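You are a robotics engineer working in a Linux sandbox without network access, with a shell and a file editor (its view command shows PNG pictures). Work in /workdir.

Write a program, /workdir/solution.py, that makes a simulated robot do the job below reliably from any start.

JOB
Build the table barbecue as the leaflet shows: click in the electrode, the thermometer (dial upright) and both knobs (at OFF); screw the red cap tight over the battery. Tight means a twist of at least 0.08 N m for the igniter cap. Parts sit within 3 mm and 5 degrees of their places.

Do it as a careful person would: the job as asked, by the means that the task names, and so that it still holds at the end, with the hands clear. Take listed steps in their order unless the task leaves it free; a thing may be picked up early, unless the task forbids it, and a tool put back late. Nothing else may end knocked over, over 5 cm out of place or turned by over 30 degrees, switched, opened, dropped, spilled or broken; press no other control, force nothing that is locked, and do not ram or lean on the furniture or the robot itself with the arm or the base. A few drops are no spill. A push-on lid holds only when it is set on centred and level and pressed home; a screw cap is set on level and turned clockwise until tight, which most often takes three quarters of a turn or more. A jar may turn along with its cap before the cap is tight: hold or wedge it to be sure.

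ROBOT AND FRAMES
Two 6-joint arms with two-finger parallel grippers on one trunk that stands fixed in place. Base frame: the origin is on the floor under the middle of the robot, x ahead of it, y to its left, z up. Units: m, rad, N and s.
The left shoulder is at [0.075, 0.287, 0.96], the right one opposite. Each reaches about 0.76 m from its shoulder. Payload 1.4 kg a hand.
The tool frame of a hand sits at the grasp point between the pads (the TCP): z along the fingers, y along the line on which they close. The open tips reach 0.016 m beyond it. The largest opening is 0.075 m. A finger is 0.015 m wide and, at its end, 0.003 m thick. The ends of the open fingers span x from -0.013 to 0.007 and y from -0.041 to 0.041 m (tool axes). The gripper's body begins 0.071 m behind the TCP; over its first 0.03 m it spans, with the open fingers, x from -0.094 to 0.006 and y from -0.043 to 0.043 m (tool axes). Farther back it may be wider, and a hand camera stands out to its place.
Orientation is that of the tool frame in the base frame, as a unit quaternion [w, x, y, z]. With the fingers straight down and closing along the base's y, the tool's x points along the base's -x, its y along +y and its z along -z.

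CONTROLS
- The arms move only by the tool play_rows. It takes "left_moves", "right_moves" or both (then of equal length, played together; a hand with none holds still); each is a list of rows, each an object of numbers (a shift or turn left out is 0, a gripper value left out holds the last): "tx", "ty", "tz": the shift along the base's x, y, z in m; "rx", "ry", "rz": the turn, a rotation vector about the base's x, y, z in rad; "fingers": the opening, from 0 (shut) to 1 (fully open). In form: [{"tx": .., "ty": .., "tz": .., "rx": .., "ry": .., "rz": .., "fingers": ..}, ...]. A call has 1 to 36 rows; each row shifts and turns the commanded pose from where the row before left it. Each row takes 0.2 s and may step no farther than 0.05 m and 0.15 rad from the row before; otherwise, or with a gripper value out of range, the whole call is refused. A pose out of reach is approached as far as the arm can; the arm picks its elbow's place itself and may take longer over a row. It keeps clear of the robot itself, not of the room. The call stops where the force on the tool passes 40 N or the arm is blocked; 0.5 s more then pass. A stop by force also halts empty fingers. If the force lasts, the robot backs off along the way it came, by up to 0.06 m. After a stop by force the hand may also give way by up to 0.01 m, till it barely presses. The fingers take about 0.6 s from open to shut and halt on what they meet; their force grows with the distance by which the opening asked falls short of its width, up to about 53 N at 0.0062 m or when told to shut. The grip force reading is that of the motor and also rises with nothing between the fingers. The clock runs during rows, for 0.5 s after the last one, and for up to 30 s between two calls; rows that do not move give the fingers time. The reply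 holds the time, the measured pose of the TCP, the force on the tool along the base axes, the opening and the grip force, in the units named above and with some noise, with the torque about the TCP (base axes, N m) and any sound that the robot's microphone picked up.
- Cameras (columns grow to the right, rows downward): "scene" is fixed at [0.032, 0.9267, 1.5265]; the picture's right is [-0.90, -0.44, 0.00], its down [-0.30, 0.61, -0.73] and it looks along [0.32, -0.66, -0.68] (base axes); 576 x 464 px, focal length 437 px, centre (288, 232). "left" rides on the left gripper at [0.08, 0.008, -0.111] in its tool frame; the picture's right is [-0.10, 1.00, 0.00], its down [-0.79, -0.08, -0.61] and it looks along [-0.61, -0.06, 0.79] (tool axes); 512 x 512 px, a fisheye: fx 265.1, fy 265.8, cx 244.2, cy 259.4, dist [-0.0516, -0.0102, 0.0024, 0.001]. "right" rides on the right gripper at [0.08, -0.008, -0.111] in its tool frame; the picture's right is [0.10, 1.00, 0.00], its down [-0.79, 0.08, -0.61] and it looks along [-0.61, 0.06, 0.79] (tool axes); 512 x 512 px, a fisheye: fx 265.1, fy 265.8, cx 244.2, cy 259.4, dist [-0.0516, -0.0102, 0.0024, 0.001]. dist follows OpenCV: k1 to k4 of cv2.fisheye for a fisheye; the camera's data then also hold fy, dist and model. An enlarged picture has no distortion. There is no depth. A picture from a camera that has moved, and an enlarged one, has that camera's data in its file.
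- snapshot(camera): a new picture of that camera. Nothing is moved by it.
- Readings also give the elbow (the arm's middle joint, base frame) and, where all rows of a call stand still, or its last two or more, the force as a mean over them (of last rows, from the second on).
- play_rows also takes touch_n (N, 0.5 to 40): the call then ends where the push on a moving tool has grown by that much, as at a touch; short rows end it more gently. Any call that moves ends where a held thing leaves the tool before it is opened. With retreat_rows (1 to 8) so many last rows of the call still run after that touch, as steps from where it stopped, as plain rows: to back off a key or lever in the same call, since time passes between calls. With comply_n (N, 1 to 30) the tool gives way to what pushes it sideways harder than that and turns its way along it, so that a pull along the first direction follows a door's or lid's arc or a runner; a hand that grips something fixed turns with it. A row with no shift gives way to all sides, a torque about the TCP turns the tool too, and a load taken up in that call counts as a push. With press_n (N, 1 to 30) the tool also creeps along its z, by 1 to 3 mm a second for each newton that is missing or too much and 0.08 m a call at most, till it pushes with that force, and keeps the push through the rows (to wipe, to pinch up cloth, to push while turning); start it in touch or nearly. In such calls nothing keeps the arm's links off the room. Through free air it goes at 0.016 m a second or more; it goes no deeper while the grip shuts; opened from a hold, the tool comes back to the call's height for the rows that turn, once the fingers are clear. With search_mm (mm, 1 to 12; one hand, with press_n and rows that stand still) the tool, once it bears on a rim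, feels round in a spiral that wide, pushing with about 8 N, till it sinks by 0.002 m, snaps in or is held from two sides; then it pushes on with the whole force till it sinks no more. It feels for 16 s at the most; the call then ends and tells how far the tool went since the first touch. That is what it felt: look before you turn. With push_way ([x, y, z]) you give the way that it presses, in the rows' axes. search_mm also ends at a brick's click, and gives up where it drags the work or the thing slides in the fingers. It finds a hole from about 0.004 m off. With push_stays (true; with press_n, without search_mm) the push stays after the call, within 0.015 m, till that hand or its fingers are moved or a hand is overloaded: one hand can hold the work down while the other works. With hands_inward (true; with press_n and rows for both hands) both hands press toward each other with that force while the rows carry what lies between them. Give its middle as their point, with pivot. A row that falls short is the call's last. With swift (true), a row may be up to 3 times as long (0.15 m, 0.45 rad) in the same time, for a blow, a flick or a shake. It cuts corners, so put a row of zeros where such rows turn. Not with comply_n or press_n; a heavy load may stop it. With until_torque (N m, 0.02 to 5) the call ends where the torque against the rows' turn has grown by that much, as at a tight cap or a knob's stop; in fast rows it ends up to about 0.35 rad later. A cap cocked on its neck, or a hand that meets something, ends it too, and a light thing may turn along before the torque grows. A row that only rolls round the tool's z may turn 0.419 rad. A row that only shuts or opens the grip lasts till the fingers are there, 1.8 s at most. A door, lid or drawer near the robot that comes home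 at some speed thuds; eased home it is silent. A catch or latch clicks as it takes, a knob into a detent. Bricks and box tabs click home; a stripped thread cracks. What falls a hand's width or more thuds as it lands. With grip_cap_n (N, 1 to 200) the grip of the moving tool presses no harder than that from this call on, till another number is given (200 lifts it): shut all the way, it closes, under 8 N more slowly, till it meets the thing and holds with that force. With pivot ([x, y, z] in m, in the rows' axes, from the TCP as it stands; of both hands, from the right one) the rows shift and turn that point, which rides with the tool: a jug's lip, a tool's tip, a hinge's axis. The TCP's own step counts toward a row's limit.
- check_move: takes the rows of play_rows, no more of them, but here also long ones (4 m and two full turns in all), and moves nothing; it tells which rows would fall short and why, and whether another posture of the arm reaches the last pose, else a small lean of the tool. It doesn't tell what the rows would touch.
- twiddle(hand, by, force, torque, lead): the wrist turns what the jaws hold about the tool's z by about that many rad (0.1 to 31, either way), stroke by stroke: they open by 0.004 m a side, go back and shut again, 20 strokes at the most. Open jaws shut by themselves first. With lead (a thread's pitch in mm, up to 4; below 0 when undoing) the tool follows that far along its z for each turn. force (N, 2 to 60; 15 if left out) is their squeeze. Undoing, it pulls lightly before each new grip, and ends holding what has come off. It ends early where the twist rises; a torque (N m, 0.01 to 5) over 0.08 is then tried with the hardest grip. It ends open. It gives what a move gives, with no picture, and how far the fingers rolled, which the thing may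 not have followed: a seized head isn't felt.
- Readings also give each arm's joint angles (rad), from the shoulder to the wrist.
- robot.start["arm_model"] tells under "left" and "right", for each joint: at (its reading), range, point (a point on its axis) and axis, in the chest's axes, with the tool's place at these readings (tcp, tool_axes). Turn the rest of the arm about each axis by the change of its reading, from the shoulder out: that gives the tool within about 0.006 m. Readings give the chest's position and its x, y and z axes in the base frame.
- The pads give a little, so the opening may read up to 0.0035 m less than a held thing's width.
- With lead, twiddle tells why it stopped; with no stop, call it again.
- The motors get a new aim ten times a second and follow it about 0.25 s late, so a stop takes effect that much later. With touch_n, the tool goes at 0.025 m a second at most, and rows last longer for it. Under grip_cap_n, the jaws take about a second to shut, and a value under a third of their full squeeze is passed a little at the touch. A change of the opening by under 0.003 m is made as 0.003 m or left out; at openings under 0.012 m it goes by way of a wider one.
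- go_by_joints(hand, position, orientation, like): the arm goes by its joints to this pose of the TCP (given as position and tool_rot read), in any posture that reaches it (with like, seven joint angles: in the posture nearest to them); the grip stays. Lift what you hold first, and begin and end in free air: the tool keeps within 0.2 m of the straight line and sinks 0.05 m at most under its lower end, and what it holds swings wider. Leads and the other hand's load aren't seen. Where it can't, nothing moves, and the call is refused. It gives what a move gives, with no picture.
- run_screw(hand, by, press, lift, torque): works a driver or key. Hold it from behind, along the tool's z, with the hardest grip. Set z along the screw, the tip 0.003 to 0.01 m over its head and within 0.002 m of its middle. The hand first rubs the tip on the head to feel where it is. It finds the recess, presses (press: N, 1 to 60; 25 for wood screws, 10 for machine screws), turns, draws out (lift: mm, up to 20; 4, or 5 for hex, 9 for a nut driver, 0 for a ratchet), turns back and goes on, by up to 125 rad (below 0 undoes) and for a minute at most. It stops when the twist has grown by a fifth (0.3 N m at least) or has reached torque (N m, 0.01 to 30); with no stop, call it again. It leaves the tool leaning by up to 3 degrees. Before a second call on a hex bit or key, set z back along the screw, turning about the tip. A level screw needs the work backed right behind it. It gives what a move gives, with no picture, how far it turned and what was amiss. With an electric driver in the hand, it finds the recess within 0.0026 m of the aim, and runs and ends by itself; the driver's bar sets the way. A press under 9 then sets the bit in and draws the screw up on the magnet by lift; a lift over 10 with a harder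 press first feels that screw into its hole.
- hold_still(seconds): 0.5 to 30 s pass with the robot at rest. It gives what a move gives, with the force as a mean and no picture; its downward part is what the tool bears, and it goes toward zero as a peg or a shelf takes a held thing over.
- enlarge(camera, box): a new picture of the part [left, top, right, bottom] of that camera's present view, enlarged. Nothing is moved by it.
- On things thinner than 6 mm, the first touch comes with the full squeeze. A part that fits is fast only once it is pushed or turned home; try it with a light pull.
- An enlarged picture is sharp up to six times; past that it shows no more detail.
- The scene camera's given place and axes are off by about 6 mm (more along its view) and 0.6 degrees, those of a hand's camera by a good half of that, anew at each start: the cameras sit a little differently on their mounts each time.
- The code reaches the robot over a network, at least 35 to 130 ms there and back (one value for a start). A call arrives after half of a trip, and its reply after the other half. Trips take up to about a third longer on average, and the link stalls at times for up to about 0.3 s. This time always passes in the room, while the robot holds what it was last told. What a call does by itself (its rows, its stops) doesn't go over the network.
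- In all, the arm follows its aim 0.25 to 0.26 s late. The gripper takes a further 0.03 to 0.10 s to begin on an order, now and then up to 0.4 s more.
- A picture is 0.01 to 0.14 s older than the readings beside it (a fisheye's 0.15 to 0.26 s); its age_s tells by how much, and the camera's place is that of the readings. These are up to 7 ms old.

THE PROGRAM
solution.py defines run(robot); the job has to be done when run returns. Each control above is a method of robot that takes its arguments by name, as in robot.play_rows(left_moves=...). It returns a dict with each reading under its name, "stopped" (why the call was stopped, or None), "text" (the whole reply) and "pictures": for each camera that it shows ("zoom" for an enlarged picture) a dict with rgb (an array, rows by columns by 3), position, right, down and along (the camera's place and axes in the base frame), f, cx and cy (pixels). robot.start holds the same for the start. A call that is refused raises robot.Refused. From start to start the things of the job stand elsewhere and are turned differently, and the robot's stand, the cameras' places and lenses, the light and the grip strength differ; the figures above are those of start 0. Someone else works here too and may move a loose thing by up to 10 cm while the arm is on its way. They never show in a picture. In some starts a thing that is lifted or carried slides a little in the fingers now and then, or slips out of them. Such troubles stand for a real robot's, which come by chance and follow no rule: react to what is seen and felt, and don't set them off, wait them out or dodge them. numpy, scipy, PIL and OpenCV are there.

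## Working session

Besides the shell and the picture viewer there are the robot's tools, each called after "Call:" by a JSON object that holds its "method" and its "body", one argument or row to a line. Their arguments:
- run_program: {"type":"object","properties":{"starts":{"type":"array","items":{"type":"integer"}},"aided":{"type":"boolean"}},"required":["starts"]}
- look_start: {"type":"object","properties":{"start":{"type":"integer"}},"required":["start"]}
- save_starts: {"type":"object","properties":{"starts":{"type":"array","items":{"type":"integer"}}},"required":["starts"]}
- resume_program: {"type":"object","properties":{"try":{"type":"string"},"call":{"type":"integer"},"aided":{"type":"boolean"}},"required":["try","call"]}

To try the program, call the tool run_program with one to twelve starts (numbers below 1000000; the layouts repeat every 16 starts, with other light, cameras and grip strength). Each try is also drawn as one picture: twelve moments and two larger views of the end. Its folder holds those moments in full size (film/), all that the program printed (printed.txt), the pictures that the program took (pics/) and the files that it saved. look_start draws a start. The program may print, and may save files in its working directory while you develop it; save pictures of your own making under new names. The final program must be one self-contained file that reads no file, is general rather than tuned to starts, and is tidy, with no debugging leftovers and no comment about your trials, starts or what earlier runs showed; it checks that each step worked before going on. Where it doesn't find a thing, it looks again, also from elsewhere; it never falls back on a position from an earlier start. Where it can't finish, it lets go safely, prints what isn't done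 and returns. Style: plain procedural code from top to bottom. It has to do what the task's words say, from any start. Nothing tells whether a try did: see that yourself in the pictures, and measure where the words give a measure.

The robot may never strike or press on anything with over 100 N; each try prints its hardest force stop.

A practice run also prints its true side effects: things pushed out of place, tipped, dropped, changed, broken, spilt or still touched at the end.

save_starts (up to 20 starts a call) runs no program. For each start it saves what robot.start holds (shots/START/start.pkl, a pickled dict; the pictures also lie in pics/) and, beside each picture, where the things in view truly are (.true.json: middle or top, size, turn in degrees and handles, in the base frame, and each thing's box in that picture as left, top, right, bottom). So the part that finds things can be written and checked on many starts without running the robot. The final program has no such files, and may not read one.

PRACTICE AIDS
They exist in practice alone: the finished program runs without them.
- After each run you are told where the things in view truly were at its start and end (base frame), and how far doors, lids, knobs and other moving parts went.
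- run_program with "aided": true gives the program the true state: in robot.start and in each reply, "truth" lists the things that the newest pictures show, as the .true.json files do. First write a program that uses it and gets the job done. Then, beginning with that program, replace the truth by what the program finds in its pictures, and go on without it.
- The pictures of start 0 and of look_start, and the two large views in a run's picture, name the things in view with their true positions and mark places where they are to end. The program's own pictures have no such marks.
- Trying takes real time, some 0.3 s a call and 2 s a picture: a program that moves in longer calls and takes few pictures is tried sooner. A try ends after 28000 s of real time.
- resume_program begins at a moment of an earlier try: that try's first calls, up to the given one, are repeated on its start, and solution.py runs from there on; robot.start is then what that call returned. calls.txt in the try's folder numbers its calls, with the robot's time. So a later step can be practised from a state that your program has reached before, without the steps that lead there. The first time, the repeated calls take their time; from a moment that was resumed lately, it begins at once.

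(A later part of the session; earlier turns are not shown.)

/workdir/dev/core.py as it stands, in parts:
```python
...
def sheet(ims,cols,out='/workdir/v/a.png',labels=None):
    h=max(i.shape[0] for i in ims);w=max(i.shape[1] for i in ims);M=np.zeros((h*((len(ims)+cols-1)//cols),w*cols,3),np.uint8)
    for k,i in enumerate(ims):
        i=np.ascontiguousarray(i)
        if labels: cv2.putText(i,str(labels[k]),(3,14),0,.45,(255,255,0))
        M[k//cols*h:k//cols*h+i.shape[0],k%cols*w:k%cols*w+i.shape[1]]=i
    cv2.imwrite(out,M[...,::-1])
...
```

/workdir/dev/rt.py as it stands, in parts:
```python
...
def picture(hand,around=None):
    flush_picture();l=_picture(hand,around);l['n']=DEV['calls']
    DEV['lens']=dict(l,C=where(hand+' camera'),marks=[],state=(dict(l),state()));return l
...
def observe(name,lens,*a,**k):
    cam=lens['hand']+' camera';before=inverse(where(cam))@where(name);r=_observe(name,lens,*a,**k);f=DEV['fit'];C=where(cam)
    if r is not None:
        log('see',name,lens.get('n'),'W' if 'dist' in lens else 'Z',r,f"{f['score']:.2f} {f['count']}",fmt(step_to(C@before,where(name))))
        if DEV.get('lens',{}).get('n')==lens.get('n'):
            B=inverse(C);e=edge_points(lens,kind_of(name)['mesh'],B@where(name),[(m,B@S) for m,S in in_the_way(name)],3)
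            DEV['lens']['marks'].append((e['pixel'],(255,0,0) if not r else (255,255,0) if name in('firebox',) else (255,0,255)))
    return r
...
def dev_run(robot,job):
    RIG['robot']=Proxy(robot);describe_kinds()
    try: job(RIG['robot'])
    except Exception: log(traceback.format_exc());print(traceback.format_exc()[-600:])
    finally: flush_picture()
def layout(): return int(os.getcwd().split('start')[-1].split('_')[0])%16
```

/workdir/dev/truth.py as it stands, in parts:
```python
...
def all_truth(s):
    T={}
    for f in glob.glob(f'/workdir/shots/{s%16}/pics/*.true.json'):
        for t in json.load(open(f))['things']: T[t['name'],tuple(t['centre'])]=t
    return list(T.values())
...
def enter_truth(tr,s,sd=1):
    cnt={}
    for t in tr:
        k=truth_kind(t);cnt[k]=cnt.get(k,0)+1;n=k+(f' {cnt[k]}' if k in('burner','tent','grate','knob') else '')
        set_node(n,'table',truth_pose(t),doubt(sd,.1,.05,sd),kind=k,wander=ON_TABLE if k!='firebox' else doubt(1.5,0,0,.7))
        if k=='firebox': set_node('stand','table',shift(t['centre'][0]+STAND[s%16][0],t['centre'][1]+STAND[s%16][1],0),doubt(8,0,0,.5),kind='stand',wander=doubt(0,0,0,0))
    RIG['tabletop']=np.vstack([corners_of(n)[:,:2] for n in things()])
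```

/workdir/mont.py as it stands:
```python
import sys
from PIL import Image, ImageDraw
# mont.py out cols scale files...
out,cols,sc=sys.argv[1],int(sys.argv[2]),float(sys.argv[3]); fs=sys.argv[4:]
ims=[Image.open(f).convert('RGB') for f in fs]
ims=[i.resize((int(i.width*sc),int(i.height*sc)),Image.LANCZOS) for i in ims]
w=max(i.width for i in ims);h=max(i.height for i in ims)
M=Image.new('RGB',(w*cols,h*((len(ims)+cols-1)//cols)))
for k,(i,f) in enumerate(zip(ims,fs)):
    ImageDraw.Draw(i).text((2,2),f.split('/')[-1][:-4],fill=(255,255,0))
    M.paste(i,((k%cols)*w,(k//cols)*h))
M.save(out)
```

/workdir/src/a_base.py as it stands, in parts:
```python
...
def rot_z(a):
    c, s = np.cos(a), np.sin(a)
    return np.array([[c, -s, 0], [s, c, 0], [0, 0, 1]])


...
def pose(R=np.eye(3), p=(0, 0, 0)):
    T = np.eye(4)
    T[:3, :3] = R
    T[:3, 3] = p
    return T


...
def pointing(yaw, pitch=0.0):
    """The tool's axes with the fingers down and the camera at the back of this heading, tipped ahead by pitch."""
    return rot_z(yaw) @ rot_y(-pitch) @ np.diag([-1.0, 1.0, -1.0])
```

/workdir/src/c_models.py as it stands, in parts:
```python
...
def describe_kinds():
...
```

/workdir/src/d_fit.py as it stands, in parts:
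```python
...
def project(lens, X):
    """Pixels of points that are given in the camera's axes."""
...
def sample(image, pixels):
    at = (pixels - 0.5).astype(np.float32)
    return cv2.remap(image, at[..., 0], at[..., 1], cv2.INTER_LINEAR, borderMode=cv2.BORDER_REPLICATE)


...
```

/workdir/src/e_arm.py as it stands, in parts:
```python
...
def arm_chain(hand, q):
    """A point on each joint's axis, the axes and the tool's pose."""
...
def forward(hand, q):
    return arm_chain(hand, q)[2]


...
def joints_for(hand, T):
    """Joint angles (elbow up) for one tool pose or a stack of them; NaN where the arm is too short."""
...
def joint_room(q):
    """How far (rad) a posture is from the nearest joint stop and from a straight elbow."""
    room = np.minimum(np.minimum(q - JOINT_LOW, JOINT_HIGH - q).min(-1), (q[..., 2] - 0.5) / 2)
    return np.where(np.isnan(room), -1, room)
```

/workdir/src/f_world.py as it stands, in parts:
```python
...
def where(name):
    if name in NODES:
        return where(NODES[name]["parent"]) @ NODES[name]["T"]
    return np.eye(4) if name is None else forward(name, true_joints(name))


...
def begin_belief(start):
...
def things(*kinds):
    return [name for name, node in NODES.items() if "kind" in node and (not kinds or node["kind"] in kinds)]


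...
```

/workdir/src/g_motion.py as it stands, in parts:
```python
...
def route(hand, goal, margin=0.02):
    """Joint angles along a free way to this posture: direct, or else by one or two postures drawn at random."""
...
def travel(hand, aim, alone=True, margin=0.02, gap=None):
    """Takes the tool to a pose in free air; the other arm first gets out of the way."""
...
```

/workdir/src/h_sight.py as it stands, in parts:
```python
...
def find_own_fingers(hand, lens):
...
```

```bash
cd /workdir && cut -c1-400 runs/013_start6/log.txt | head -8; cat runs/013_start6/calls.txt | cut -c1-300; cat runs/013_start6/printed.txt | head -5; python - <<'E'
import pickle
st=pickle.load(open('/workdir/shots/6/start.pkl','rb'))
print({k:v for k,v in st.items() if k.startswith(('left','right','chest'))})
E
```

```text
   0     0 fingers left 0.705644045268902
   0     0 fingers right 0.6700152450299198
   0     0 TRAVEL left [0.33 0.2  1.05] z[ 0.24 -0.04 -0.97]
   0     0  TRAVEL right [ 0.2  -0.42  1.02] z[ 0.  0. -1.]
   1     2   . play r 10  [ 312.1 -227.6 1015.4] F [-1.7 -0.5 -1.3] g 0.075 {'stopped': 'stopped in row 4 (right hand): the arm was blocked; the commanded pose is now the measured one', "right joints allow a turn about the tool's z of": [1.745, -2.618], 'hardest press of base, trunk or arm so far': '38 N', 'stops so far': 1, 'stopped in row 4 (right hand)': 'the arm was blocked; the commanded pose
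   1     2   TROUBLE travel the arm met something on its way
   1     2  TROUBLE travel the arm met something on its way
   1     2 Traceback (most recent call last):
1 1.7 s play_rows
back (most recent call last):
  File "<string>", line 98, in dev_run
  File "solution.py", line 3, in job
    aided_start(robot,layout())
    ~~~~~~~~~~~^^^^^^^^^^^^^^^^
{'left_position': [0.2625, 0.0796, 1.0129], 'left_tool_rot': [0.003, 0.004, 1.0, -0.001], 'left_force': [0.0, 0.0, -0.3], 'left_wrist_torque': [0.03, -0.04, -0.02], 'left_finger_gap': 0.075, 'left_gripper_force': 0.1, 'left_joint angles': [0.731, 0.229, 0.0, 1.438, 1.468, 1.574, 0.723], 'left_elbow': [0.119, 0.247, 1.2172], 'right_position': [0.3003, -0.1497, 1.0127], 'right_tool_rot': [0.004, -0.004, 1.0, -0.001], 'right_force': [0.1, -0.2, -0.6], 'right_wrist_torque': [-0.03, -0.03, 0.0], 'right_finger_gap': 0.075, 'right_gripper_force': 0.1, 'right_joint angles': [0.49, 0.192, 0.0, 1.484, 1.461, 1.576, 0.482], 'right_elbow': [0.122, -0.2671, 1.219], 'chest position': [0.0001, 0.0001, 0.9602], 'chest axes': [[1.0, 0.0004, 0.0], [-0.0004, 1.0, 0.0], [0.0, 0.0, 1.0]]}
```

View /workdir/runs/013_start6/film.png

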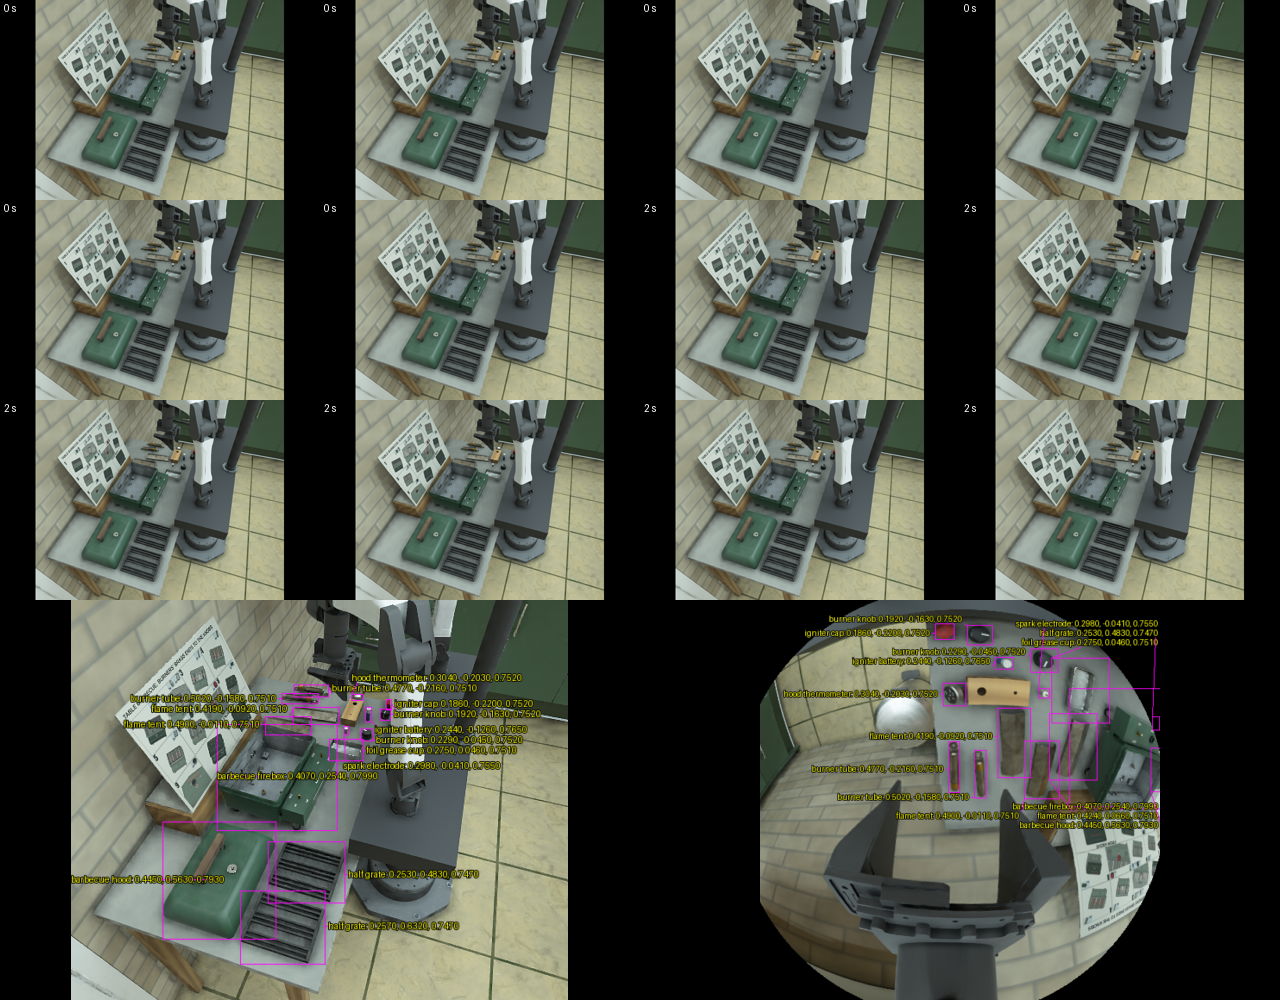

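```bash
cd /workdir && python mont.py v/a.png 3 1 shots/6/pics/000_scene.png shots/6/pics/000_right.png shots/6/pics/000_left.png; grep -o "'stopped in row.*" runs/013_start6/log.txt | head -2 | cut -c1-900
```

```text
'stopped in row 4 (right hand): the arm was blocked; the commanded pose is now the measured one', "right joints allow a turn about the tool's z of": [1.745, -2.618], 'hardest press of base, trunk or arm so far': '38 N', 'stops so far': 1, 'stopped in row 4 (right hand)': 'the arm was blocked; the commanded pose is now the measured one'}
```

```bash
cd /workdir && ls runs/013_start6/film/ && python mont.py v/a.png 2 1.5 runs/013_start6/film/$(ls runs/013_start6/film | head -1) runs/013_start6/film/$(ls runs/013_start6/film | tail -1); cat > dev/t16.py <<'E'
exec(open('/workdir/dev/core.py').read());exec(open('/workdir/dev/truth.py').read())
describe_kinds();s=6
st=pickle.load(open(f'shots/{s}/start.pkl','rb'));begin_belief(st);enter_truth(all_truth(s),s)
p=route('right',joints_for('right',PARKED['right']))
for q in p[::3]: print(q,forward('right',q)[:3,3],arm_chain('right',q)[0][2:4].ravel())
E
python dev/t16.py
```

```text
00_0s.png
01_0s.png
02_0s.png
03_0s.png
04_0s.png
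05_0s.png
06_2s.png
07_2s.png
08_2s.png
09_2s.png
10_2s.png
11_2s.png
[0.4901 0.1919 1.4831 1.4605 1.5763 0.4821] [ 0.3003 -0.1497  1.0127] [ 0.1221 -0.2669  1.2192  0.3426 -0.1492  1.2533]
[0.4245 0.1721 1.5016 1.462  1.576  0.4453] [ 0.3048 -0.1695  1.014 ] [ 0.1194 -0.2731  1.2201  0.3471 -0.1702  1.2546]
[0.359  0.1523 1.5202 1.4636 1.5757 0.4085] [ 0.3077 -0.1893  1.0151] [ 0.1162 -0.2789  1.2209  0.3501 -0.1911  1.2557]
[0.2934 0.1325 1.5388 1.4652 1.5754 0.3716] [ 0.3092 -0.2088  1.0162] [ 0.1125 -0.2841  1.2217  0.3517 -0.2119  1.2568]
[0.2278 0.1127 1.5574 1.4667 1.5751 0.3348] [ 0.3092 -0.2281  1.0172] [ 0.1084 -0.2888  1.2223  0.3517 -0.2324  1.2577]
[0.1622 0.0929 1.5759 1.4683 1.5747 0.298 ] [ 0.3079 -0.247   1.018 ] [ 0.1039 -0.2928  1.2229  0.3503 -0.2525  1.2586]
[0.0966 0.0731 1.5945 1.4699 1.5744 0.2611] [ 0.3052 -0.2654  1.0188] [ 0.0991 -0.2962  1.2233  0.3476 -0.2721  1.2593]
[0.031  0.0533 1.6131 1.4714 1.5741 0.2243] [ 0.3013 -0.2833  1.0195] [ 0.0941 -0.2989  1.2236  0.3435 -0.2912  1.26  ]
[-0.0346  0.0335  1.6317  1.473   1.5738  0.1875] [ 0.2961 -0.3005  1.02  ] [ 0.0888 -0.301   1.2239  0.3383 -0.3096  1.2605]
[-0.1002  0.0137  1.6502  1.4746  1.5735  0.1506] [ 0.2898 -0.3169  1.0205] [ 0.0835 -0.3024  1.224   0.3318 -0.3273  1.2609]
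[-0.1657 -0.0061  1.6688  1.4762  1.5732  0.1138] [ 0.2825 -0.3326  1.0208] [ 0.0782 -0.303   1.224   0.3242 -0.3442  1.2612]
[-0.2313 -0.0258  1.6874  1.4777  1.5729  0.077 ] [ 0.2741 -0.3473  1.0211] [ 0.0728 -0.303   1.2239  0.3156 -0.3602  1.2615]
[-0.2969 -0.0456  1.706   1.4793  1.5726  0.0401] [ 0.2649 -0.3612  1.0212] [ 0.0676 -0.3023  1.2237  0.3061 -0.3753  1.2616]
[-0.3625 -0.0654  1.7245  1.4809  1.5723  0.0033] [ 0.2549 -0.374   1.0212] [ 0.0626 -0.301   1.2234  0.2957 -0.3894  1.2616]
[-0.4281 -0.0852  1.7431  1.4824  1.5719 -0.0335] [ 0.2441 -0.3858  1.0212] [ 0.0577 -0.299   1.223   0.2845 -0.4025  1.2615]
[-0.4937 -0.105   1.7617  1.484   1.5716 -0.0704] [ 0.2327 -0.3966  1.021 ] [ 0.0532 -0.2964  1.2225  0.2727 -0.4145  1.2613]
[-0.5593 -0.1248  1.7803  1.4856  1.5713 -0.1072] [ 0.2208 -0.4063  1.0207] [ 0.0491 -0.2932  1.2219  0.2603 -0.4254  1.261 ]
[-0.6249 -0.1446  1.7988  1.4872  1.571  -0.144 ] [ 0.2084 -0.4149  1.0203] [ 0.0454 -0.2894  1.2212  0.2474 -0.4352  1.2606]
```

View /workdir/v/a.png

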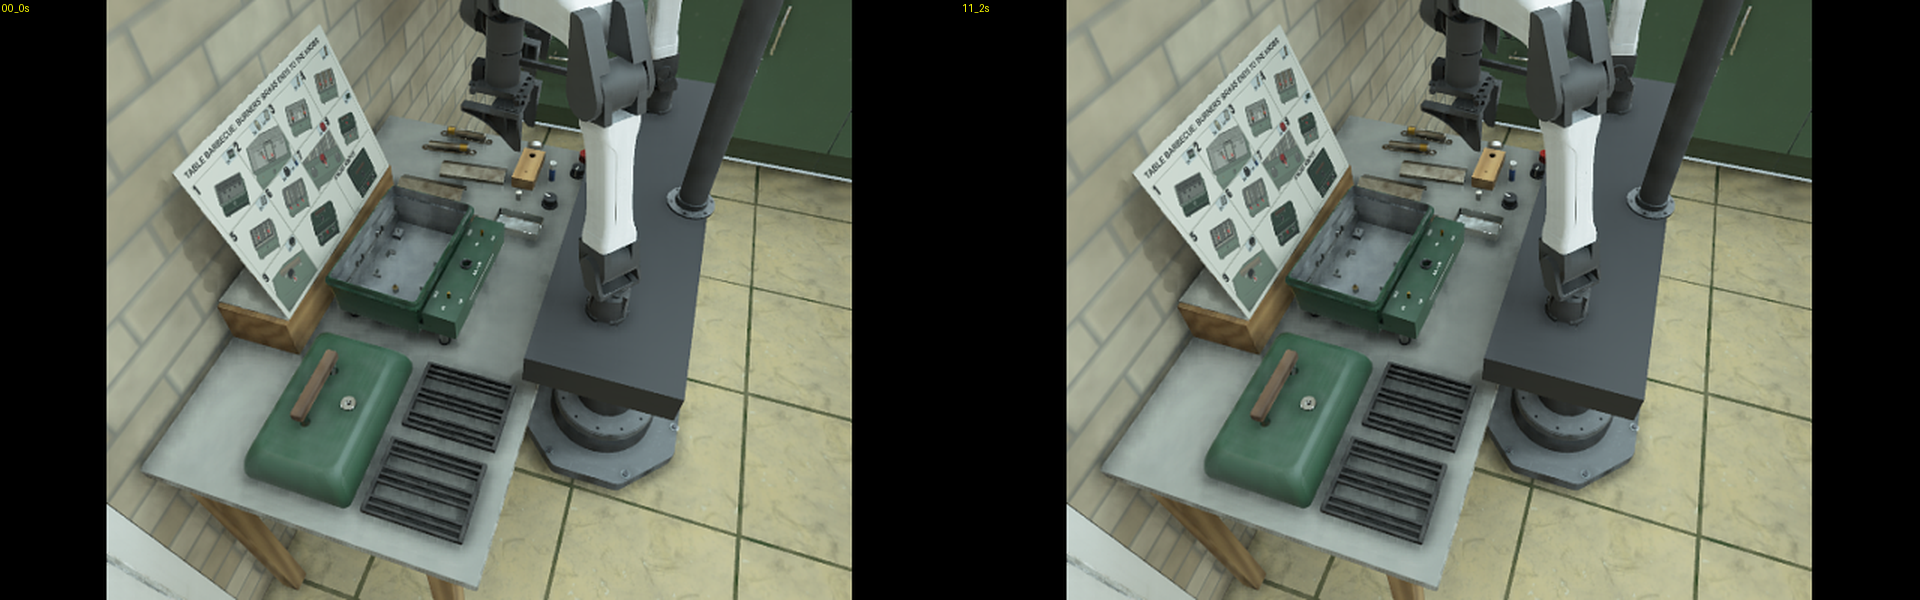

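```bash
cd /workdir && cat > solution.py <<'E'
exec(open('/workdir/dev/rt.py').read())
def job(robot):
    begin_belief(robot.start);enter_truth(all_truth(layout()),layout(),2);L=[]
    for h,p,yaw,pitch in [('left',(.38,.2,1.0),-.6,1.0),('left',(.42,.3,1.0),0,1.1),('left',(.3,.6,1.0),.9,1.1),('left',(.3,.1,1.05),-1.2,1.2)]:
        travel(h,pose(pointing(yaw,pitch),p),False);L.append(picture(h))
    pickle.dump(L,open('L.pkl','wb'))
def run(robot): dev_run(robot,job)
E
```

```text
(no output)
```

Call:
{"method": "run_program", "body": {
  "starts": [6],
  "aided": true
}}

```text
start 6: the program ran to its end; ended at 13 s after 8 calls; force stops 0; side effects: none; picture: runs/014_start6/film.png
truly, at the start (base frame, m): barbecue firebox middle [0.407, 0.254, 0.799], turned -93.0 degrees; foil grease cup middle [0.275, 0.046, 0.751], turned -91.0 degrees; burner tube middle [0.502, -0.158, 0.751], turned -83.0 degrees; burner tube middle [0.477, -0.216, 0.751], turned 89.0 degrees; flame tent middle [0.424, 0.066, 0.751], turned -93.0 degrees; flame tent middle [0.49, -0.011, 0.751], turned -89.0 degrees; flame tent middle [0.419, -0.092, 0.751], turned -84.0 degrees; half grate middle [0.257, 0.632, 0.747], turned -90.0 degrees; half grate middle [0.253, 0.483, 0.747], turned -90.0 degrees; igniter battery middle [0.244, -0.126, 0.765], turned 52.0 degrees; barbecue hood middle [0.445, 0.563, 0.793], turned -90.0 degrees; spark electrode middle [0.298, -0.041, 0.755], turned -88.0 degrees; burner knob middle [0.229, -0.045, 0.752], turned -112.0 degrees; burner knob middle [0.192, -0.163, 0.752], turned -11.0 degrees; igniter cap middle [0.186, -0.22, 0.752], turned 52.0 degrees; hood thermometer middle [0.304, -0.203, 0.752], turned -159.0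 degrees
truly, at the end (base frame, m): barbecue firebox middle [0.407, 0.254, 0.799], turned -93.0 degrees; foil grease cup middle [0.275, 0.046, 0.751], turned -91.0 degrees; burner tube middle [0.502, -0.158, 0.751], turned -83.0 degrees; burner tube middle [0.477, -0.216, 0.751], turned 89.0 degrees; flame tent middle [0.424, 0.066, 0.751], turned -93.0 degrees; flame tent middle [0.49, -0.011, 0.751], turned -89.0 degrees; flame tent middle [0.419, -0.092, 0.751], turned -84.0 degrees; half grate middle [0.257, 0.632, 0.747], turned -90.0 degrees; half grate middle [0.253, 0.483, 0.747], turned -90.0 degrees; igniter battery middle [0.244, -0.126, 0.765], turned 52.0 degrees; barbecue hood middle [0.445, 0.563, 0.793], turned -90.0 degrees; spark electrode middle [0.298, -0.041, 0.755], turned -88.0 degrees; burner knob middle [0.229, -0.045, 0.752], turned -112.0 degrees; burner knob middle [0.192, -0.163, 0.752], turned -11.0 degrees; igniter cap middle [0.186, -0.22, 0.752], turned 52.0 degrees; hood thermometer middle [0.304, -0.203, 0.752], turned -159.0 degrees
```

```bash
cd /workdir && python - <<'E'
exec(open('/workdir/dev/core.py').read())
L=pickle.load(open(sorted(glob.glob('runs/*/L.pkl'))[-1],'rb'))
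sheet([np.rot90(l['rgb'],2) for l in L],2)
E
```

```text
(no output)
```

View /workdir/v/a.png

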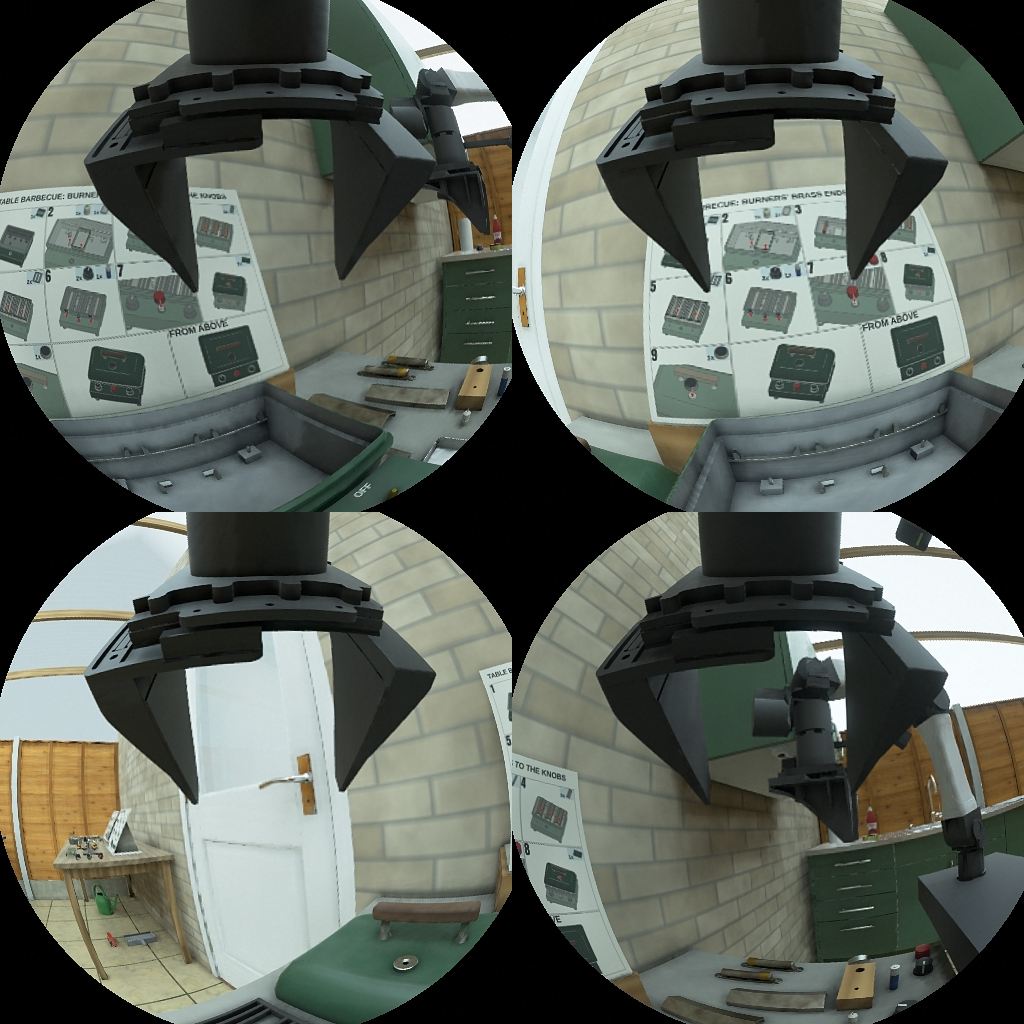

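```bash
cd /workdir; cat > solution.py <<'E'
exec(open('/workdir/dev/rt.py').read())
def job(robot):
    begin_belief(robot.start);enter_truth(all_truth(layout()),layout(),2);L=[]
    find_own_fingers('left',dict(ARMS['left']['lens'],hand='left'))
    for p,yaw,pitch in [((.33,.2,1.05),-.15,.25),((.36,.3,1.0),.8,.3),((.38,.2,1.0),-.5,.7)]:
        travel('left',pose(pointing(yaw,pitch),p),False);l=picture('left')
        for n in things('firebox','grate','hood','cap','knob','stand'): observe(n,l)
    travel('right',pose(pointing(.5,-.2),(.17,-.2,1.05)),False)
    for p,yaw,pitch in [((.4,.15,1.0),-.5,1.3),((.42,.1,1.05),-.7,1.6),((.3,.1,1.05),-.7,1.5)]:
        travel('left',pose(pointing(yaw,pitch),p),False);l=picture('left');L.append((l,where('left camera')))
    pickle.dump((L,where('stand'),where('firebox')),open('L.pkl','wb'))
def run(robot): dev_run(robot,job)
E
```

```text
(no output)
```

Call:
{"method": "run_program", "body": {
  "starts": [6,1,5,4],
  "aided": true
}}

```text
start 6: the program ran to its end; ended at 10 s after 6 calls; force stops 0; side effects: none; picture: runs/015_start6/film.png
truly, at the start (base frame, m): barbecue firebox middle [0.407, 0.254, 0.799], turned -93.0 degrees; foil grease cup middle [0.275, 0.046, 0.751], turned -91.0 degrees; burner tube middle [0.502, -0.158, 0.751], turned -83.0 degrees; burner tube middle [0.477, -0.216, 0.751], turned 89.0 degrees; flame tent middle [0.424, 0.066, 0.751], turned -93.0 degrees; flame tent middle [0.49, -0.011, 0.751], turned -89.0 degrees; flame tent middle [0.419, -0.092, 0.751], turned -84.0 degrees; half grate middle [0.257, 0.632, 0.747], turned -90.0 degrees; half grate middle [0.253, 0.483, 0.747], turned -90.0 degrees; igniter battery middle [0.244, -0.126, 0.765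], turned 52.0 degrees; barbecue hood middle [0.445, 0.563, 0.793], turned -90.0 degrees; spark electrode middle [0.298, -0.041, 0.755], turned -88.0 degrees; burner knob middle [0.229, -0.045, 0.752], turned -112.0 degrees; burner knob middle [0.192, -0.163, 0.752], turned -11.0 degrees; igniter cap middle [0.186, -0.22, 0.752], turned 52.0 degrees; hood thermometer middle [0.304, -0.203, 0.752], turned -159.0 degrees
truly, at the end (base frame, m): barbecue firebox middle [0.407, 0.254, 0.799], turned -93.0 degrees; foil grease cup middle [0.275, 0.046, 0.751], turned -91.0 degrees; burner tube middle [0.502, -0.158, 0.751], turned -83.0 degrees; burner tube middle [0.477, -0.216, 0.751], turned 89.0 degrees; flame tent middle [0.424, 0.066, 0.751], turned -93.0 degrees; flame tent middle [0.49, -0.011, 0.751], turned -89.0 degrees; flame tent middle [0.419, -0.092, 0.751], turned -84.0 degrees; half grate middle [0.257, 0.632, 0.747], turned -90.0 degrees; half grate middle [0.253, 0.483, 0.747], turned -90.0 degrees; igniter battery middle [0.244, -0.126, 0.765], turned 52.0 degrees; barbecue hood middle [0.445, 0.563, 0.793], turned -90.0 degrees; spark electrode middle [0.298, -0.041, 0.755], turned -88.0 degrees; burner knob middle [0.229, -0.045, 0.752], turned -112.0 degrees; burner knob middle [0.192, -0.163, 0.752], turned -11.0 degrees; igniter cap middle [0.186, -0.22, 0.752], turned 52.0 degrees; hood thermometer middle [0.304, -0.203, 0.752], turned -159.0 degrees
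Traceback (most recent call last):
  File "<string>", line 98, in dev_run
  File "solution.py", line 8, in job
    travel('right',pose(pointing(.5,-.2),(.17,-.2,1.05)),False)
    ~~~~~~^^^^^^^^^^^^^^^^^^^^^^^^^^^^^^^^^^^^^^^^^^^^^^^^^^^^^
  File "<string>", line 26, in w
  File "/workdir/src/g_motion.py", line 173, in travel
    raise Trouble("out of reach")
<run_path>.Trouble: out of reach

start 1: the program ran to its end; ended at 10 s after 6 calls; force stops 0; side effects: none; picture: runs/015_start1/film.png
truly, at the start (base frame, m): barbecue firebox middle [0.518, 0.252, 0.799], turned -90.0 degrees; foil grease cup middle [0.35, 0.306, 0.751], turned -2.0 degrees; burner tube middle [0.662, -0.166, 0.751], turned -89.0 degrees; burner tube middle [0.608, -0.218, 0.751], turned -92.0 degrees; flame tent middle [0.605, 0.061, 0.751], turned -90.0 degrees; flame tent middle [0.59, -0.013, 0.751], turned -90.0 degrees; flame tent middle [0.681, -0.086, 0.751], turned -98.0 degrees; half grate middle [0.389, 0.636, 0.747], turned 86.0 degrees; half grate middle [0.402, 0.477, 0.747], turned -93.0 degrees; igniter battery middle [0.361, 0.118, 0.765], turned 11.0 degrees; barbecue hood middle [0.67, 0.606, 0.793], turned -165.0 degrees; spark electrode middle [0.49, 0.082, 0.746], turned 27.0 degrees; burner knob middle [0.4, 0.067, 0.752], turned -44.0 degrees; burner knob middle [0.334, 0.051, 0.752], turned 163.0 degrees; igniter cap middle [0.38, -0.214, 0.752], turned 77.0 degrees; hood thermometer middle [0.439, 0.018, 0.758], turned -106.0 degrees
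truly, at the end (base frame, m): barbecue firebox middle [0.518, 0.252, 0.799], turned -90.0 degrees; foil grease cup middle [0.35, 0.306, 0.751], turned -2.0 degrees; burner tube middle [0.662, -0.166, 0.751], turned -89.0 degrees; burner tube middle [0.608, -0.218, 0.751], turned -92.0 degrees; flame tent middle [0.605, 0.061, 0.751], turned -90.0 degrees; flame tent middle [0.59, -0.013, 0.751], turned -90.0 degrees; flame tent middle [0.681, -0.086, 0.751], turned -98.0 degrees; half grate middle [0.389, 0.636, 0.747], turned 86.0 degrees; half grate middle [0.402, 0.477, 0.747], turned -93.0 degrees; igniter battery middle [0.361, 0.118, 0.765], turned 11.0 degrees; barbecue hood middle [0.67, 0.606, 0.793], turned -165.0 degrees; burner knob middle [0.4, 0.067, 0.752], turned -44.0 degrees; burner knob middle [0.334, 0.051, 0.752], turned 163.0 degrees; igniter cap middle [0.38, -0.214, 0.752], turned 77.0 degrees; hood thermometer middle [0.439, 0.018, 0.758], turned -106.0 degrees; parts block middle [0.4, -0.098, 0.754], turned -110.0 degrees
Traceback (most recent call last):
  File "<string>", line 98, in dev_run
  File "solution.py", line 8, in job
    travel('right',pose(pointing(.5,-.2),(.17,-.2,1.05)),False)
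    ~~~~~~^^^^^^^^^^^^^^^^^^^^^^^^^^^^^^^^^^^^^^^^^^^^^^^^^^^^^
  File "<string>", line 26, in w
  File "/workdir/src/g_motion.py", line 173, in travel
    raise Trouble("out of reach")
<run_path>.Trouble: out of reach

start 5: the program ran to its end; ended at 10 s after 6 calls; force stops 0; side effects: none; picture: runs/015_start5/film.png
truly, at the start (base frame, m): barbecue firebox middle [0.493, 0.094, 0.799], turned -88.0 degrees; foil grease cup middle [0.301, 0.067, 0.751], turned 155.0 degrees; burner tube middle [0.566, -0.318, 0.751], turned -98.0 degrees; burner tube middle [0.645, -0.372, 0.751], turned -91.0 degrees; flame tent middle [0.54, -0.087, 0.751], turned -90.0 degrees; flame tent middle [0.548, -0.172, 0.751], turned -89.0 degrees; flame tent middle [0.556, -0.246, 0.751], turned -95.0 degrees; half grate middle [0.342, 0.495, 0.747], turned -88.0 degrees; half grate middle [0.345, 0.321, 0.747], turned -92.0 degrees; igniter battery middle [0.434, -0.345, 0.765], turned 37.0 degrees; barbecue hood middle [0.542, 0.394, 0.793], turned -89.0 degrees; spark electrode middle [0.442, -0.155, 0.746], turned -27.0 degrees; burner knob middle [0.29, -0.109, 0.752], turned -105.0 degrees; burner knob middle [0.357, -0.144, 0.752], turned 24.0 degrees; igniter cap middle [0.284, -0.045, 0.752], turned 129.0 degrees; hood thermometer middle [0.399, -0.237, 0.764], turned -90.0 degrees
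truly, at the end (base frame, m): barbecue firebox middle [0.493, 0.094, 0.799], turned -88.0 degrees; foil grease cup middle [0.301, 0.067, 0.751], turned 155.0 degrees; burner tube middle [0.566, -0.318, 0.751], turned -98.0 degrees; burner tube middle [0.645, -0.372, 0.751], turned -91.0 degrees; flame tent middle [0.54, -0.087, 0.751], turned -90.0 degrees; flame tent middle [0.548, -0.172, 0.751], turned -89.0 degrees; flame tent middle [0.556, -0.246, 0.751], turned -95.0 degrees; half grate middle [0.342, 0.495, 0.747], turned -88.0 degrees; half grate middle [0.345, 0.321, 0.747], turned -92.0 degrees; igniter battery middle [0.434, -0.345, 0.765], turned 37.0 degrees; barbecue hood middle [0.542, 0.394, 0.793], turned -89.0 degrees; spark electrode middle [0.442, -0.155, 0.746], turned -27.0 degrees; burner knob middle [0.29, -0.109, 0.752], turned -105.0 degrees; burner knob middle [0.357, -0.144, 0.752], turned 24.0 degrees; igniter cap middle [0.284, -0.045, 0.752], turned 129.0 degrees; hood thermometer middle [0.399, -0.237, 0.764], turned -90.0 degrees
Traceback (most recent call last):
  File "<string>", line 98, in dev_run
  File "solution.py", line 8, in job
    travel('right',pose(pointing(.5,-.2),(.17,-.2,1.05)),False)
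    ~~~~~~^^^^^^^^^^^^^^^^^^^^^^^^^^^^^^^^^^^^^^^^^^^^^^^^^^^^^
  File "<string>", line 26, in w
  File "/workdir/src/g_motion.py", line 173, in travel
    raise Trouble("out of reach")
<run_path>.Trouble: out of reach

start 4: the program ran to its end; ended at 10 s after 6 calls; force stops 0; side effects: none; picture: runs/015_start4/film.png
truly, at the start (base frame, m): barbecue firebox middle [0.51, 0.221, 0.799], turned 3.0 degrees; foil grease cup middle [0.358, 0.039, 0.751], turned -85.0 degrees; burner tube middle [0.574, -0.21, 0.751], turned -92.0 degrees; burner tube middle [0.64, -0.262, 0.751], turned 94.0 degrees; flame tent middle [0.564, 0.039, 0.751], turned -100.0 degrees; flame tent middle [0.613, -0.061, 0.751], turned -99.0 degrees; flame tent middle [0.603, -0.144, 0.751], turned -86.0 degrees; half grate middle [0.401, 0.6, 0.747], turned -91.0 degrees; half grate middle [0.394, 0.43, 0.747], turned -92.0 degrees; igniter battery middle [0.376, -0.08, 0.765], turned -99.0 degrees; barbecue hood middle [0.595, 0.513, 0.793], turned -90.0 degrees; spark electrode middle [0.388, -0.037, 0.746], turned -65.0 degrees; burner knob middle [0.32, -0.076, 0.752], turned -126.0 degrees; burner knob middle [0.362, -0.171, 0.752], turned -132.0 degrees; igniter cap middle [0.381, -0.251, 0.752], turned 160.0 degrees; hood thermometer middle [0.46, -0.148, 0.764], turned -92.0 degrees
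truly, at the end (base frame, m): barbecue firebox middle [0.51, 0.221, 0.799], turned 3.0 degrees; foil grease cup middle [0.358, 0.039, 0.751], turned -85.0 degrees; burner tube middle [0.574, -0.21, 0.751], turned -92.0 degrees; burner tube middle [0.64, -0.262, 0.751], turned 94.0 degrees; flame tent middle [0.564, 0.039, 0.751], turned -100.0 degrees; flame tent middle [0.613, -0.061, 0.751], turned -99.0 degrees; flame tent middle [0.603, -0.144, 0.751], turned -86.0 degrees; half grate middle [0.401, 0.6, 0.747], turned -91.0 degrees; half grate middle [0.394, 0.43, 0.747], turned -92.0 degrees; igniter battery middle [0.376, -0.08, 0.765], turned -99.0 degrees; barbecue hood middle [0.595, 0.513, 0.793], turned -90.0 degrees; spark electrode middle [0.388, -0.037, 0.746], turned -65.0 degrees; burner knob middle [0.32, -0.076, 0.752], turned -126.0 degrees; burner knob middle [0.362, -0.171, 0.752], turned -132.0 degrees; igniter cap middle [0.381, -0.251, 0.752], turned 160.0 degrees; hood thermometer middle [0.46, -0.148, 0.764], turned -92.0 degrees
Traceback (most recent call last):
  File "<string>", line 98, in dev_run
  File "solution.py", line 8, in job
    travel('right',pose(pointing(.5,-.2),(.17,-.2,1.05)),False)
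    ~~~~~~^^^^^^^^^^^^^^^^^^^^^^^^^^^^^^^^^^^^^^^^^^^^^^^^^^^^^
  File "<string>", line 26, in w
  File "/workdir/src/g_motion.py", line 173, in travel
    raise Trouble("out of reach")
<run_path>.Trouble: out of reach
```

```bash
cd /workdir && python - <<'E'
exec(open('/workdir/dev/core.py').read())
ims=[]
for f in sorted(glob.glob('runs/015*/L.pkl')):
    L,S,F=pickle.load(open(f,'rb'));print(f,S[:3,3],F[:3,3])
    for l,C in L[1:]:
        # level pinhole view looking towards -y/+x
        R=rot_z(-1.1)@np.array([[0,0,1],[-1,0,0],[0,-1,0]]).astype(float);u,v=np.meshgrid(np.arange(480)-240,np.arange(400)-260)
        d=np.stack([u,v,0*u+300],-1)@R.T@C[:3,:3];ims.append(sample(l['rgb'],project(l,d)))
sheet(ims,4)
E
```

```text
Traceback (most recent call last):
  File "<stdin>", line 9, in <module>
  File "<string>", line 16, in sheet
ValueError: max() iterable argument is empty
```

View /workdir/v/a.png

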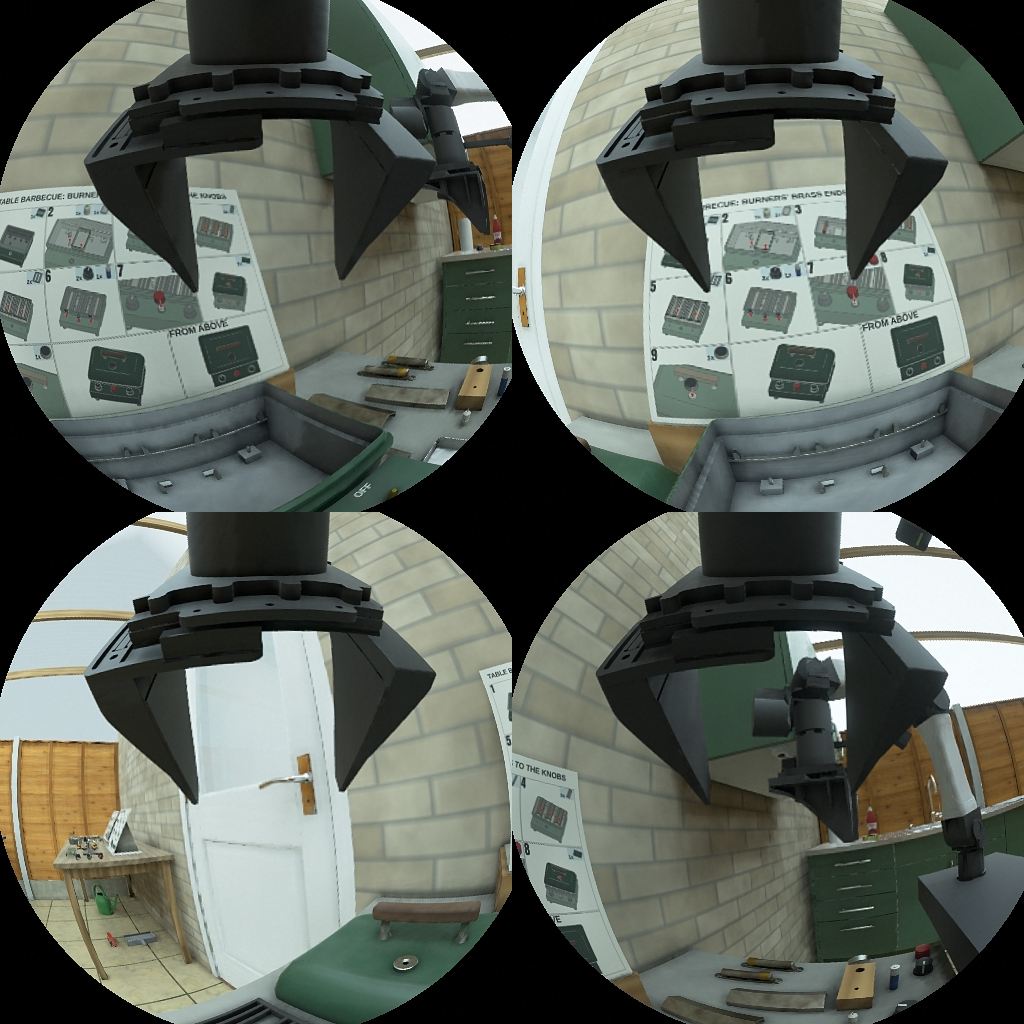

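```bash
cd /workdir && sed -i "s/travel('right',pose(pointing(.5,-.2),(.17,-.2,1.05)),False)/travel('right',forward('right',np.array([.45,-.35,1.9,1.35,1.57,.2])),False)/" solution.py && python - <<'E'
exec(open('/workdir/dev/core.py').read())
print(forward('right',np.array([.45,-.35,1.9,1.35,1.57,.2]))[:3,3])
for p,yaw,pitch in [((.4,.15,1.0),-.5,1.3),((.42,.1,1.05),-.7,1.6),((.3,.1,1.05),-.7,1.5)]: print(joint_room(joints_for('left',pose(pointing(yaw,pitch),p))))
E
```

```text
[ 0.2261 -0.2099  1.0294]
0.4581719638841788
0.4695934034505247
0.3045069391993014
```

Call:
{"method": "run_program", "body": {
  "starts": [6,1],
  "aided": true
}}

```text
start 6: the program ran to its end; ended at 17 s after 13 calls; force stops 0; side effects: none; picture: runs/016_start6/film.png
truly, at the start (base frame, m): barbecue firebox middle [0.407, 0.254, 0.799], turned -93.0 degrees; foil grease cup middle [0.275, 0.046, 0.751], turned -91.0 degrees; burner tube middle [0.502, -0.158, 0.751], turned -83.0 degrees; burner tube middle [0.477, -0.216, 0.751], turned 89.0 degrees; flame tent middle [0.424, 0.066, 0.751], turned -93.0 degrees; flame tent middle [0.49, -0.011, 0.751], turned -89.0 degrees; flame tent middle [0.419, -0.092, 0.751], turned -84.0 degrees; half grate middle [0.257, 0.632, 0.747], turned -90.0 degrees; half grate middle [0.253, 0.483, 0.747], turned -90.0 degrees; igniter battery middle [0.244, -0.126, 0.765], turned 52.0 degrees; barbecue hood middle [0.445, 0.563, 0.793], turned -90.0 degrees; spark electrode middle [0.298, -0.041, 0.755], turned -88.0 degrees; burner knob middle [0.229, -0.045, 0.752], turned -112.0 degrees; burner knob middle [0.192, -0.163, 0.752], turned -11.0 degrees; igniter cap middle [0.186, -0.22, 0.752], turned 52.0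 degrees; hood thermometer middle [0.304, -0.203, 0.752], turned -159.0 degrees
truly, at the end (base frame, m): barbecue firebox middle [0.407, 0.254, 0.799], turned -93.0 degrees; foil grease cup middle [0.275, 0.046, 0.751], turned -91.0 degrees; burner tube middle [0.502, -0.158, 0.751], turned -83.0 degrees; burner tube middle [0.477, -0.216, 0.751], turned 89.0 degrees; flame tent middle [0.424, 0.066, 0.751], turned -93.0 degrees; flame tent middle [0.49, -0.011, 0.751], turned -89.0 degrees; flame tent middle [0.419, -0.092, 0.751], turned -84.0 degrees; half grate middle [0.257, 0.632, 0.747], turned -90.0 degrees; half grate middle [0.253, 0.483, 0.747], turned -90.0 degrees; igniter battery middle [0.244, -0.126, 0.765], turned 52.0 degrees; barbecue hood middle [0.445, 0.563, 0.793], turned -90.0 degrees; spark electrode middle [0.298, -0.041, 0.755], turned -88.0 degrees; burner knob middle [0.229, -0.045, 0.752], turned -112.0 degrees; burner knob middle [0.192, -0.163, 0.752], turned -11.0 degrees; igniter cap middle [0.186, -0.22, 0.752], turned 52.0 degrees; hood thermometer middle [0.304, -0.203, 0.752], turned -159.0 degrees

start 1: the program ran to its end; ended at 17 s after 13 calls; force stops 0; side effects: none; picture: runs/016_start1/film.png
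truly, at the start (base frame, m): barbecue firebox middle [0.518, 0.252, 0.799], turned -90.0 degrees; foil grease cup middle [0.35, 0.306, 0.751], turned -2.0 degrees; burner tube middle [0.662, -0.166, 0.751], turned -89.0 degrees; burner tube middle [0.608, -0.218, 0.751], turned -92.0 degrees; flame tent middle [0.605, 0.061, 0.751], turned -90.0 degrees; flame tent middle [0.59, -0.013, 0.751], turned -90.0 degrees; flame tent middle [0.681, -0.086, 0.751], turned -98.0 degrees; half grate middle [0.389, 0.636, 0.747], turned 86.0 degrees; half grate middle [0.402, 0.477, 0.747], turned -93.0 degrees; igniter battery middle [0.361, 0.118, 0.765], turned 11.0 degrees; barbecue hood middle [0.67, 0.606, 0.793], turned -165.0 degrees; spark electrode middle [0.49, 0.082, 0.746], turned 27.0 degrees; burner knob middle [0.4, 0.067, 0.752], turned -44.0 degrees; burner knob middle [0.334, 0.051, 0.752], turned 163.0 degrees; igniter cap middle [0.38, -0.214, 0.752], turned 77.0 degrees; hood thermometer middle [0.439, 0.018, 0.758], turned -106.0 degrees
truly, at the end (base frame, m): barbecue firebox middle [0.518, 0.252, 0.799], turned -90.0 degrees; foil grease cup middle [0.35, 0.306, 0.751], turned -2.0 degrees; burner tube middle [0.662, -0.166, 0.751], turned -89.0 degrees; burner tube middle [0.608, -0.218, 0.751], turned -92.0 degrees; flame tent middle [0.605, 0.061, 0.751], turned -90.0 degrees; flame tent middle [0.59, -0.013, 0.751], turned -90.0 degrees; flame tent middle [0.681, -0.086, 0.751], turned -98.0 degrees; half grate middle [0.389, 0.636, 0.747], turned 86.0 degrees; half grate middle [0.402, 0.477, 0.747], turned -93.0 degrees; igniter battery middle [0.361, 0.118, 0.765], turned 11.0 degrees; barbecue hood middle [0.67, 0.606, 0.793], turned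 -165.0 degrees; burner knob middle [0.4, 0.067, 0.752], turned -44.0 degrees; burner knob middle [0.334, 0.051, 0.752], turned 163.0 degrees; igniter cap middle [0.38, -0.214, 0.752], turned 77.0 degrees; hood thermometer middle [0.439, 0.018, 0.758], turned -106.0 degrees; parts block middle [0.4, -0.098, 0.754], turned -110.0 degrees
```

```bash
cd /workdir && python - <<'E'
exec(open('/workdir/dev/core.py').read())
ims=[]
for f in sorted(glob.glob('runs/016*/L.pkl')):
    L,S,F=pickle.load(open(f,'rb'));print(f,S[:3,3],F[:3,3])
    for l,C in L:
        R=rot_z(-1.1)@np.array([[0,0,1],[-1,0,0],[0,-1,0]]).astype(float);u,v=np.meshgrid(np.arange(480)-240,np.arange(400)-260)
        d=np.stack([u,v,0*u+300],-1)@R.T@C[:3,:3];ims.append(sample(l['rgb'],project(l,d)));print(C[:3,3])
sheet(ims,3)
E
```

```text
runs/016_start1/L.pkl [0.7605 0.2592 0.7397] [0.5482 0.2522 0.7397]
[0.29   0.2169 0.9533]
[0.3402 0.1736 0.9644]
[0.2104 0.1792 0.9825]
runs/016_start6/L.pkl [0.6146 0.2569 0.7386] [0.4376 0.2514 0.7386]
[0.2994 0.2139 0.9549]
[0.3442 0.1721 0.9703]
[0.2237 0.1734 0.9843]
```

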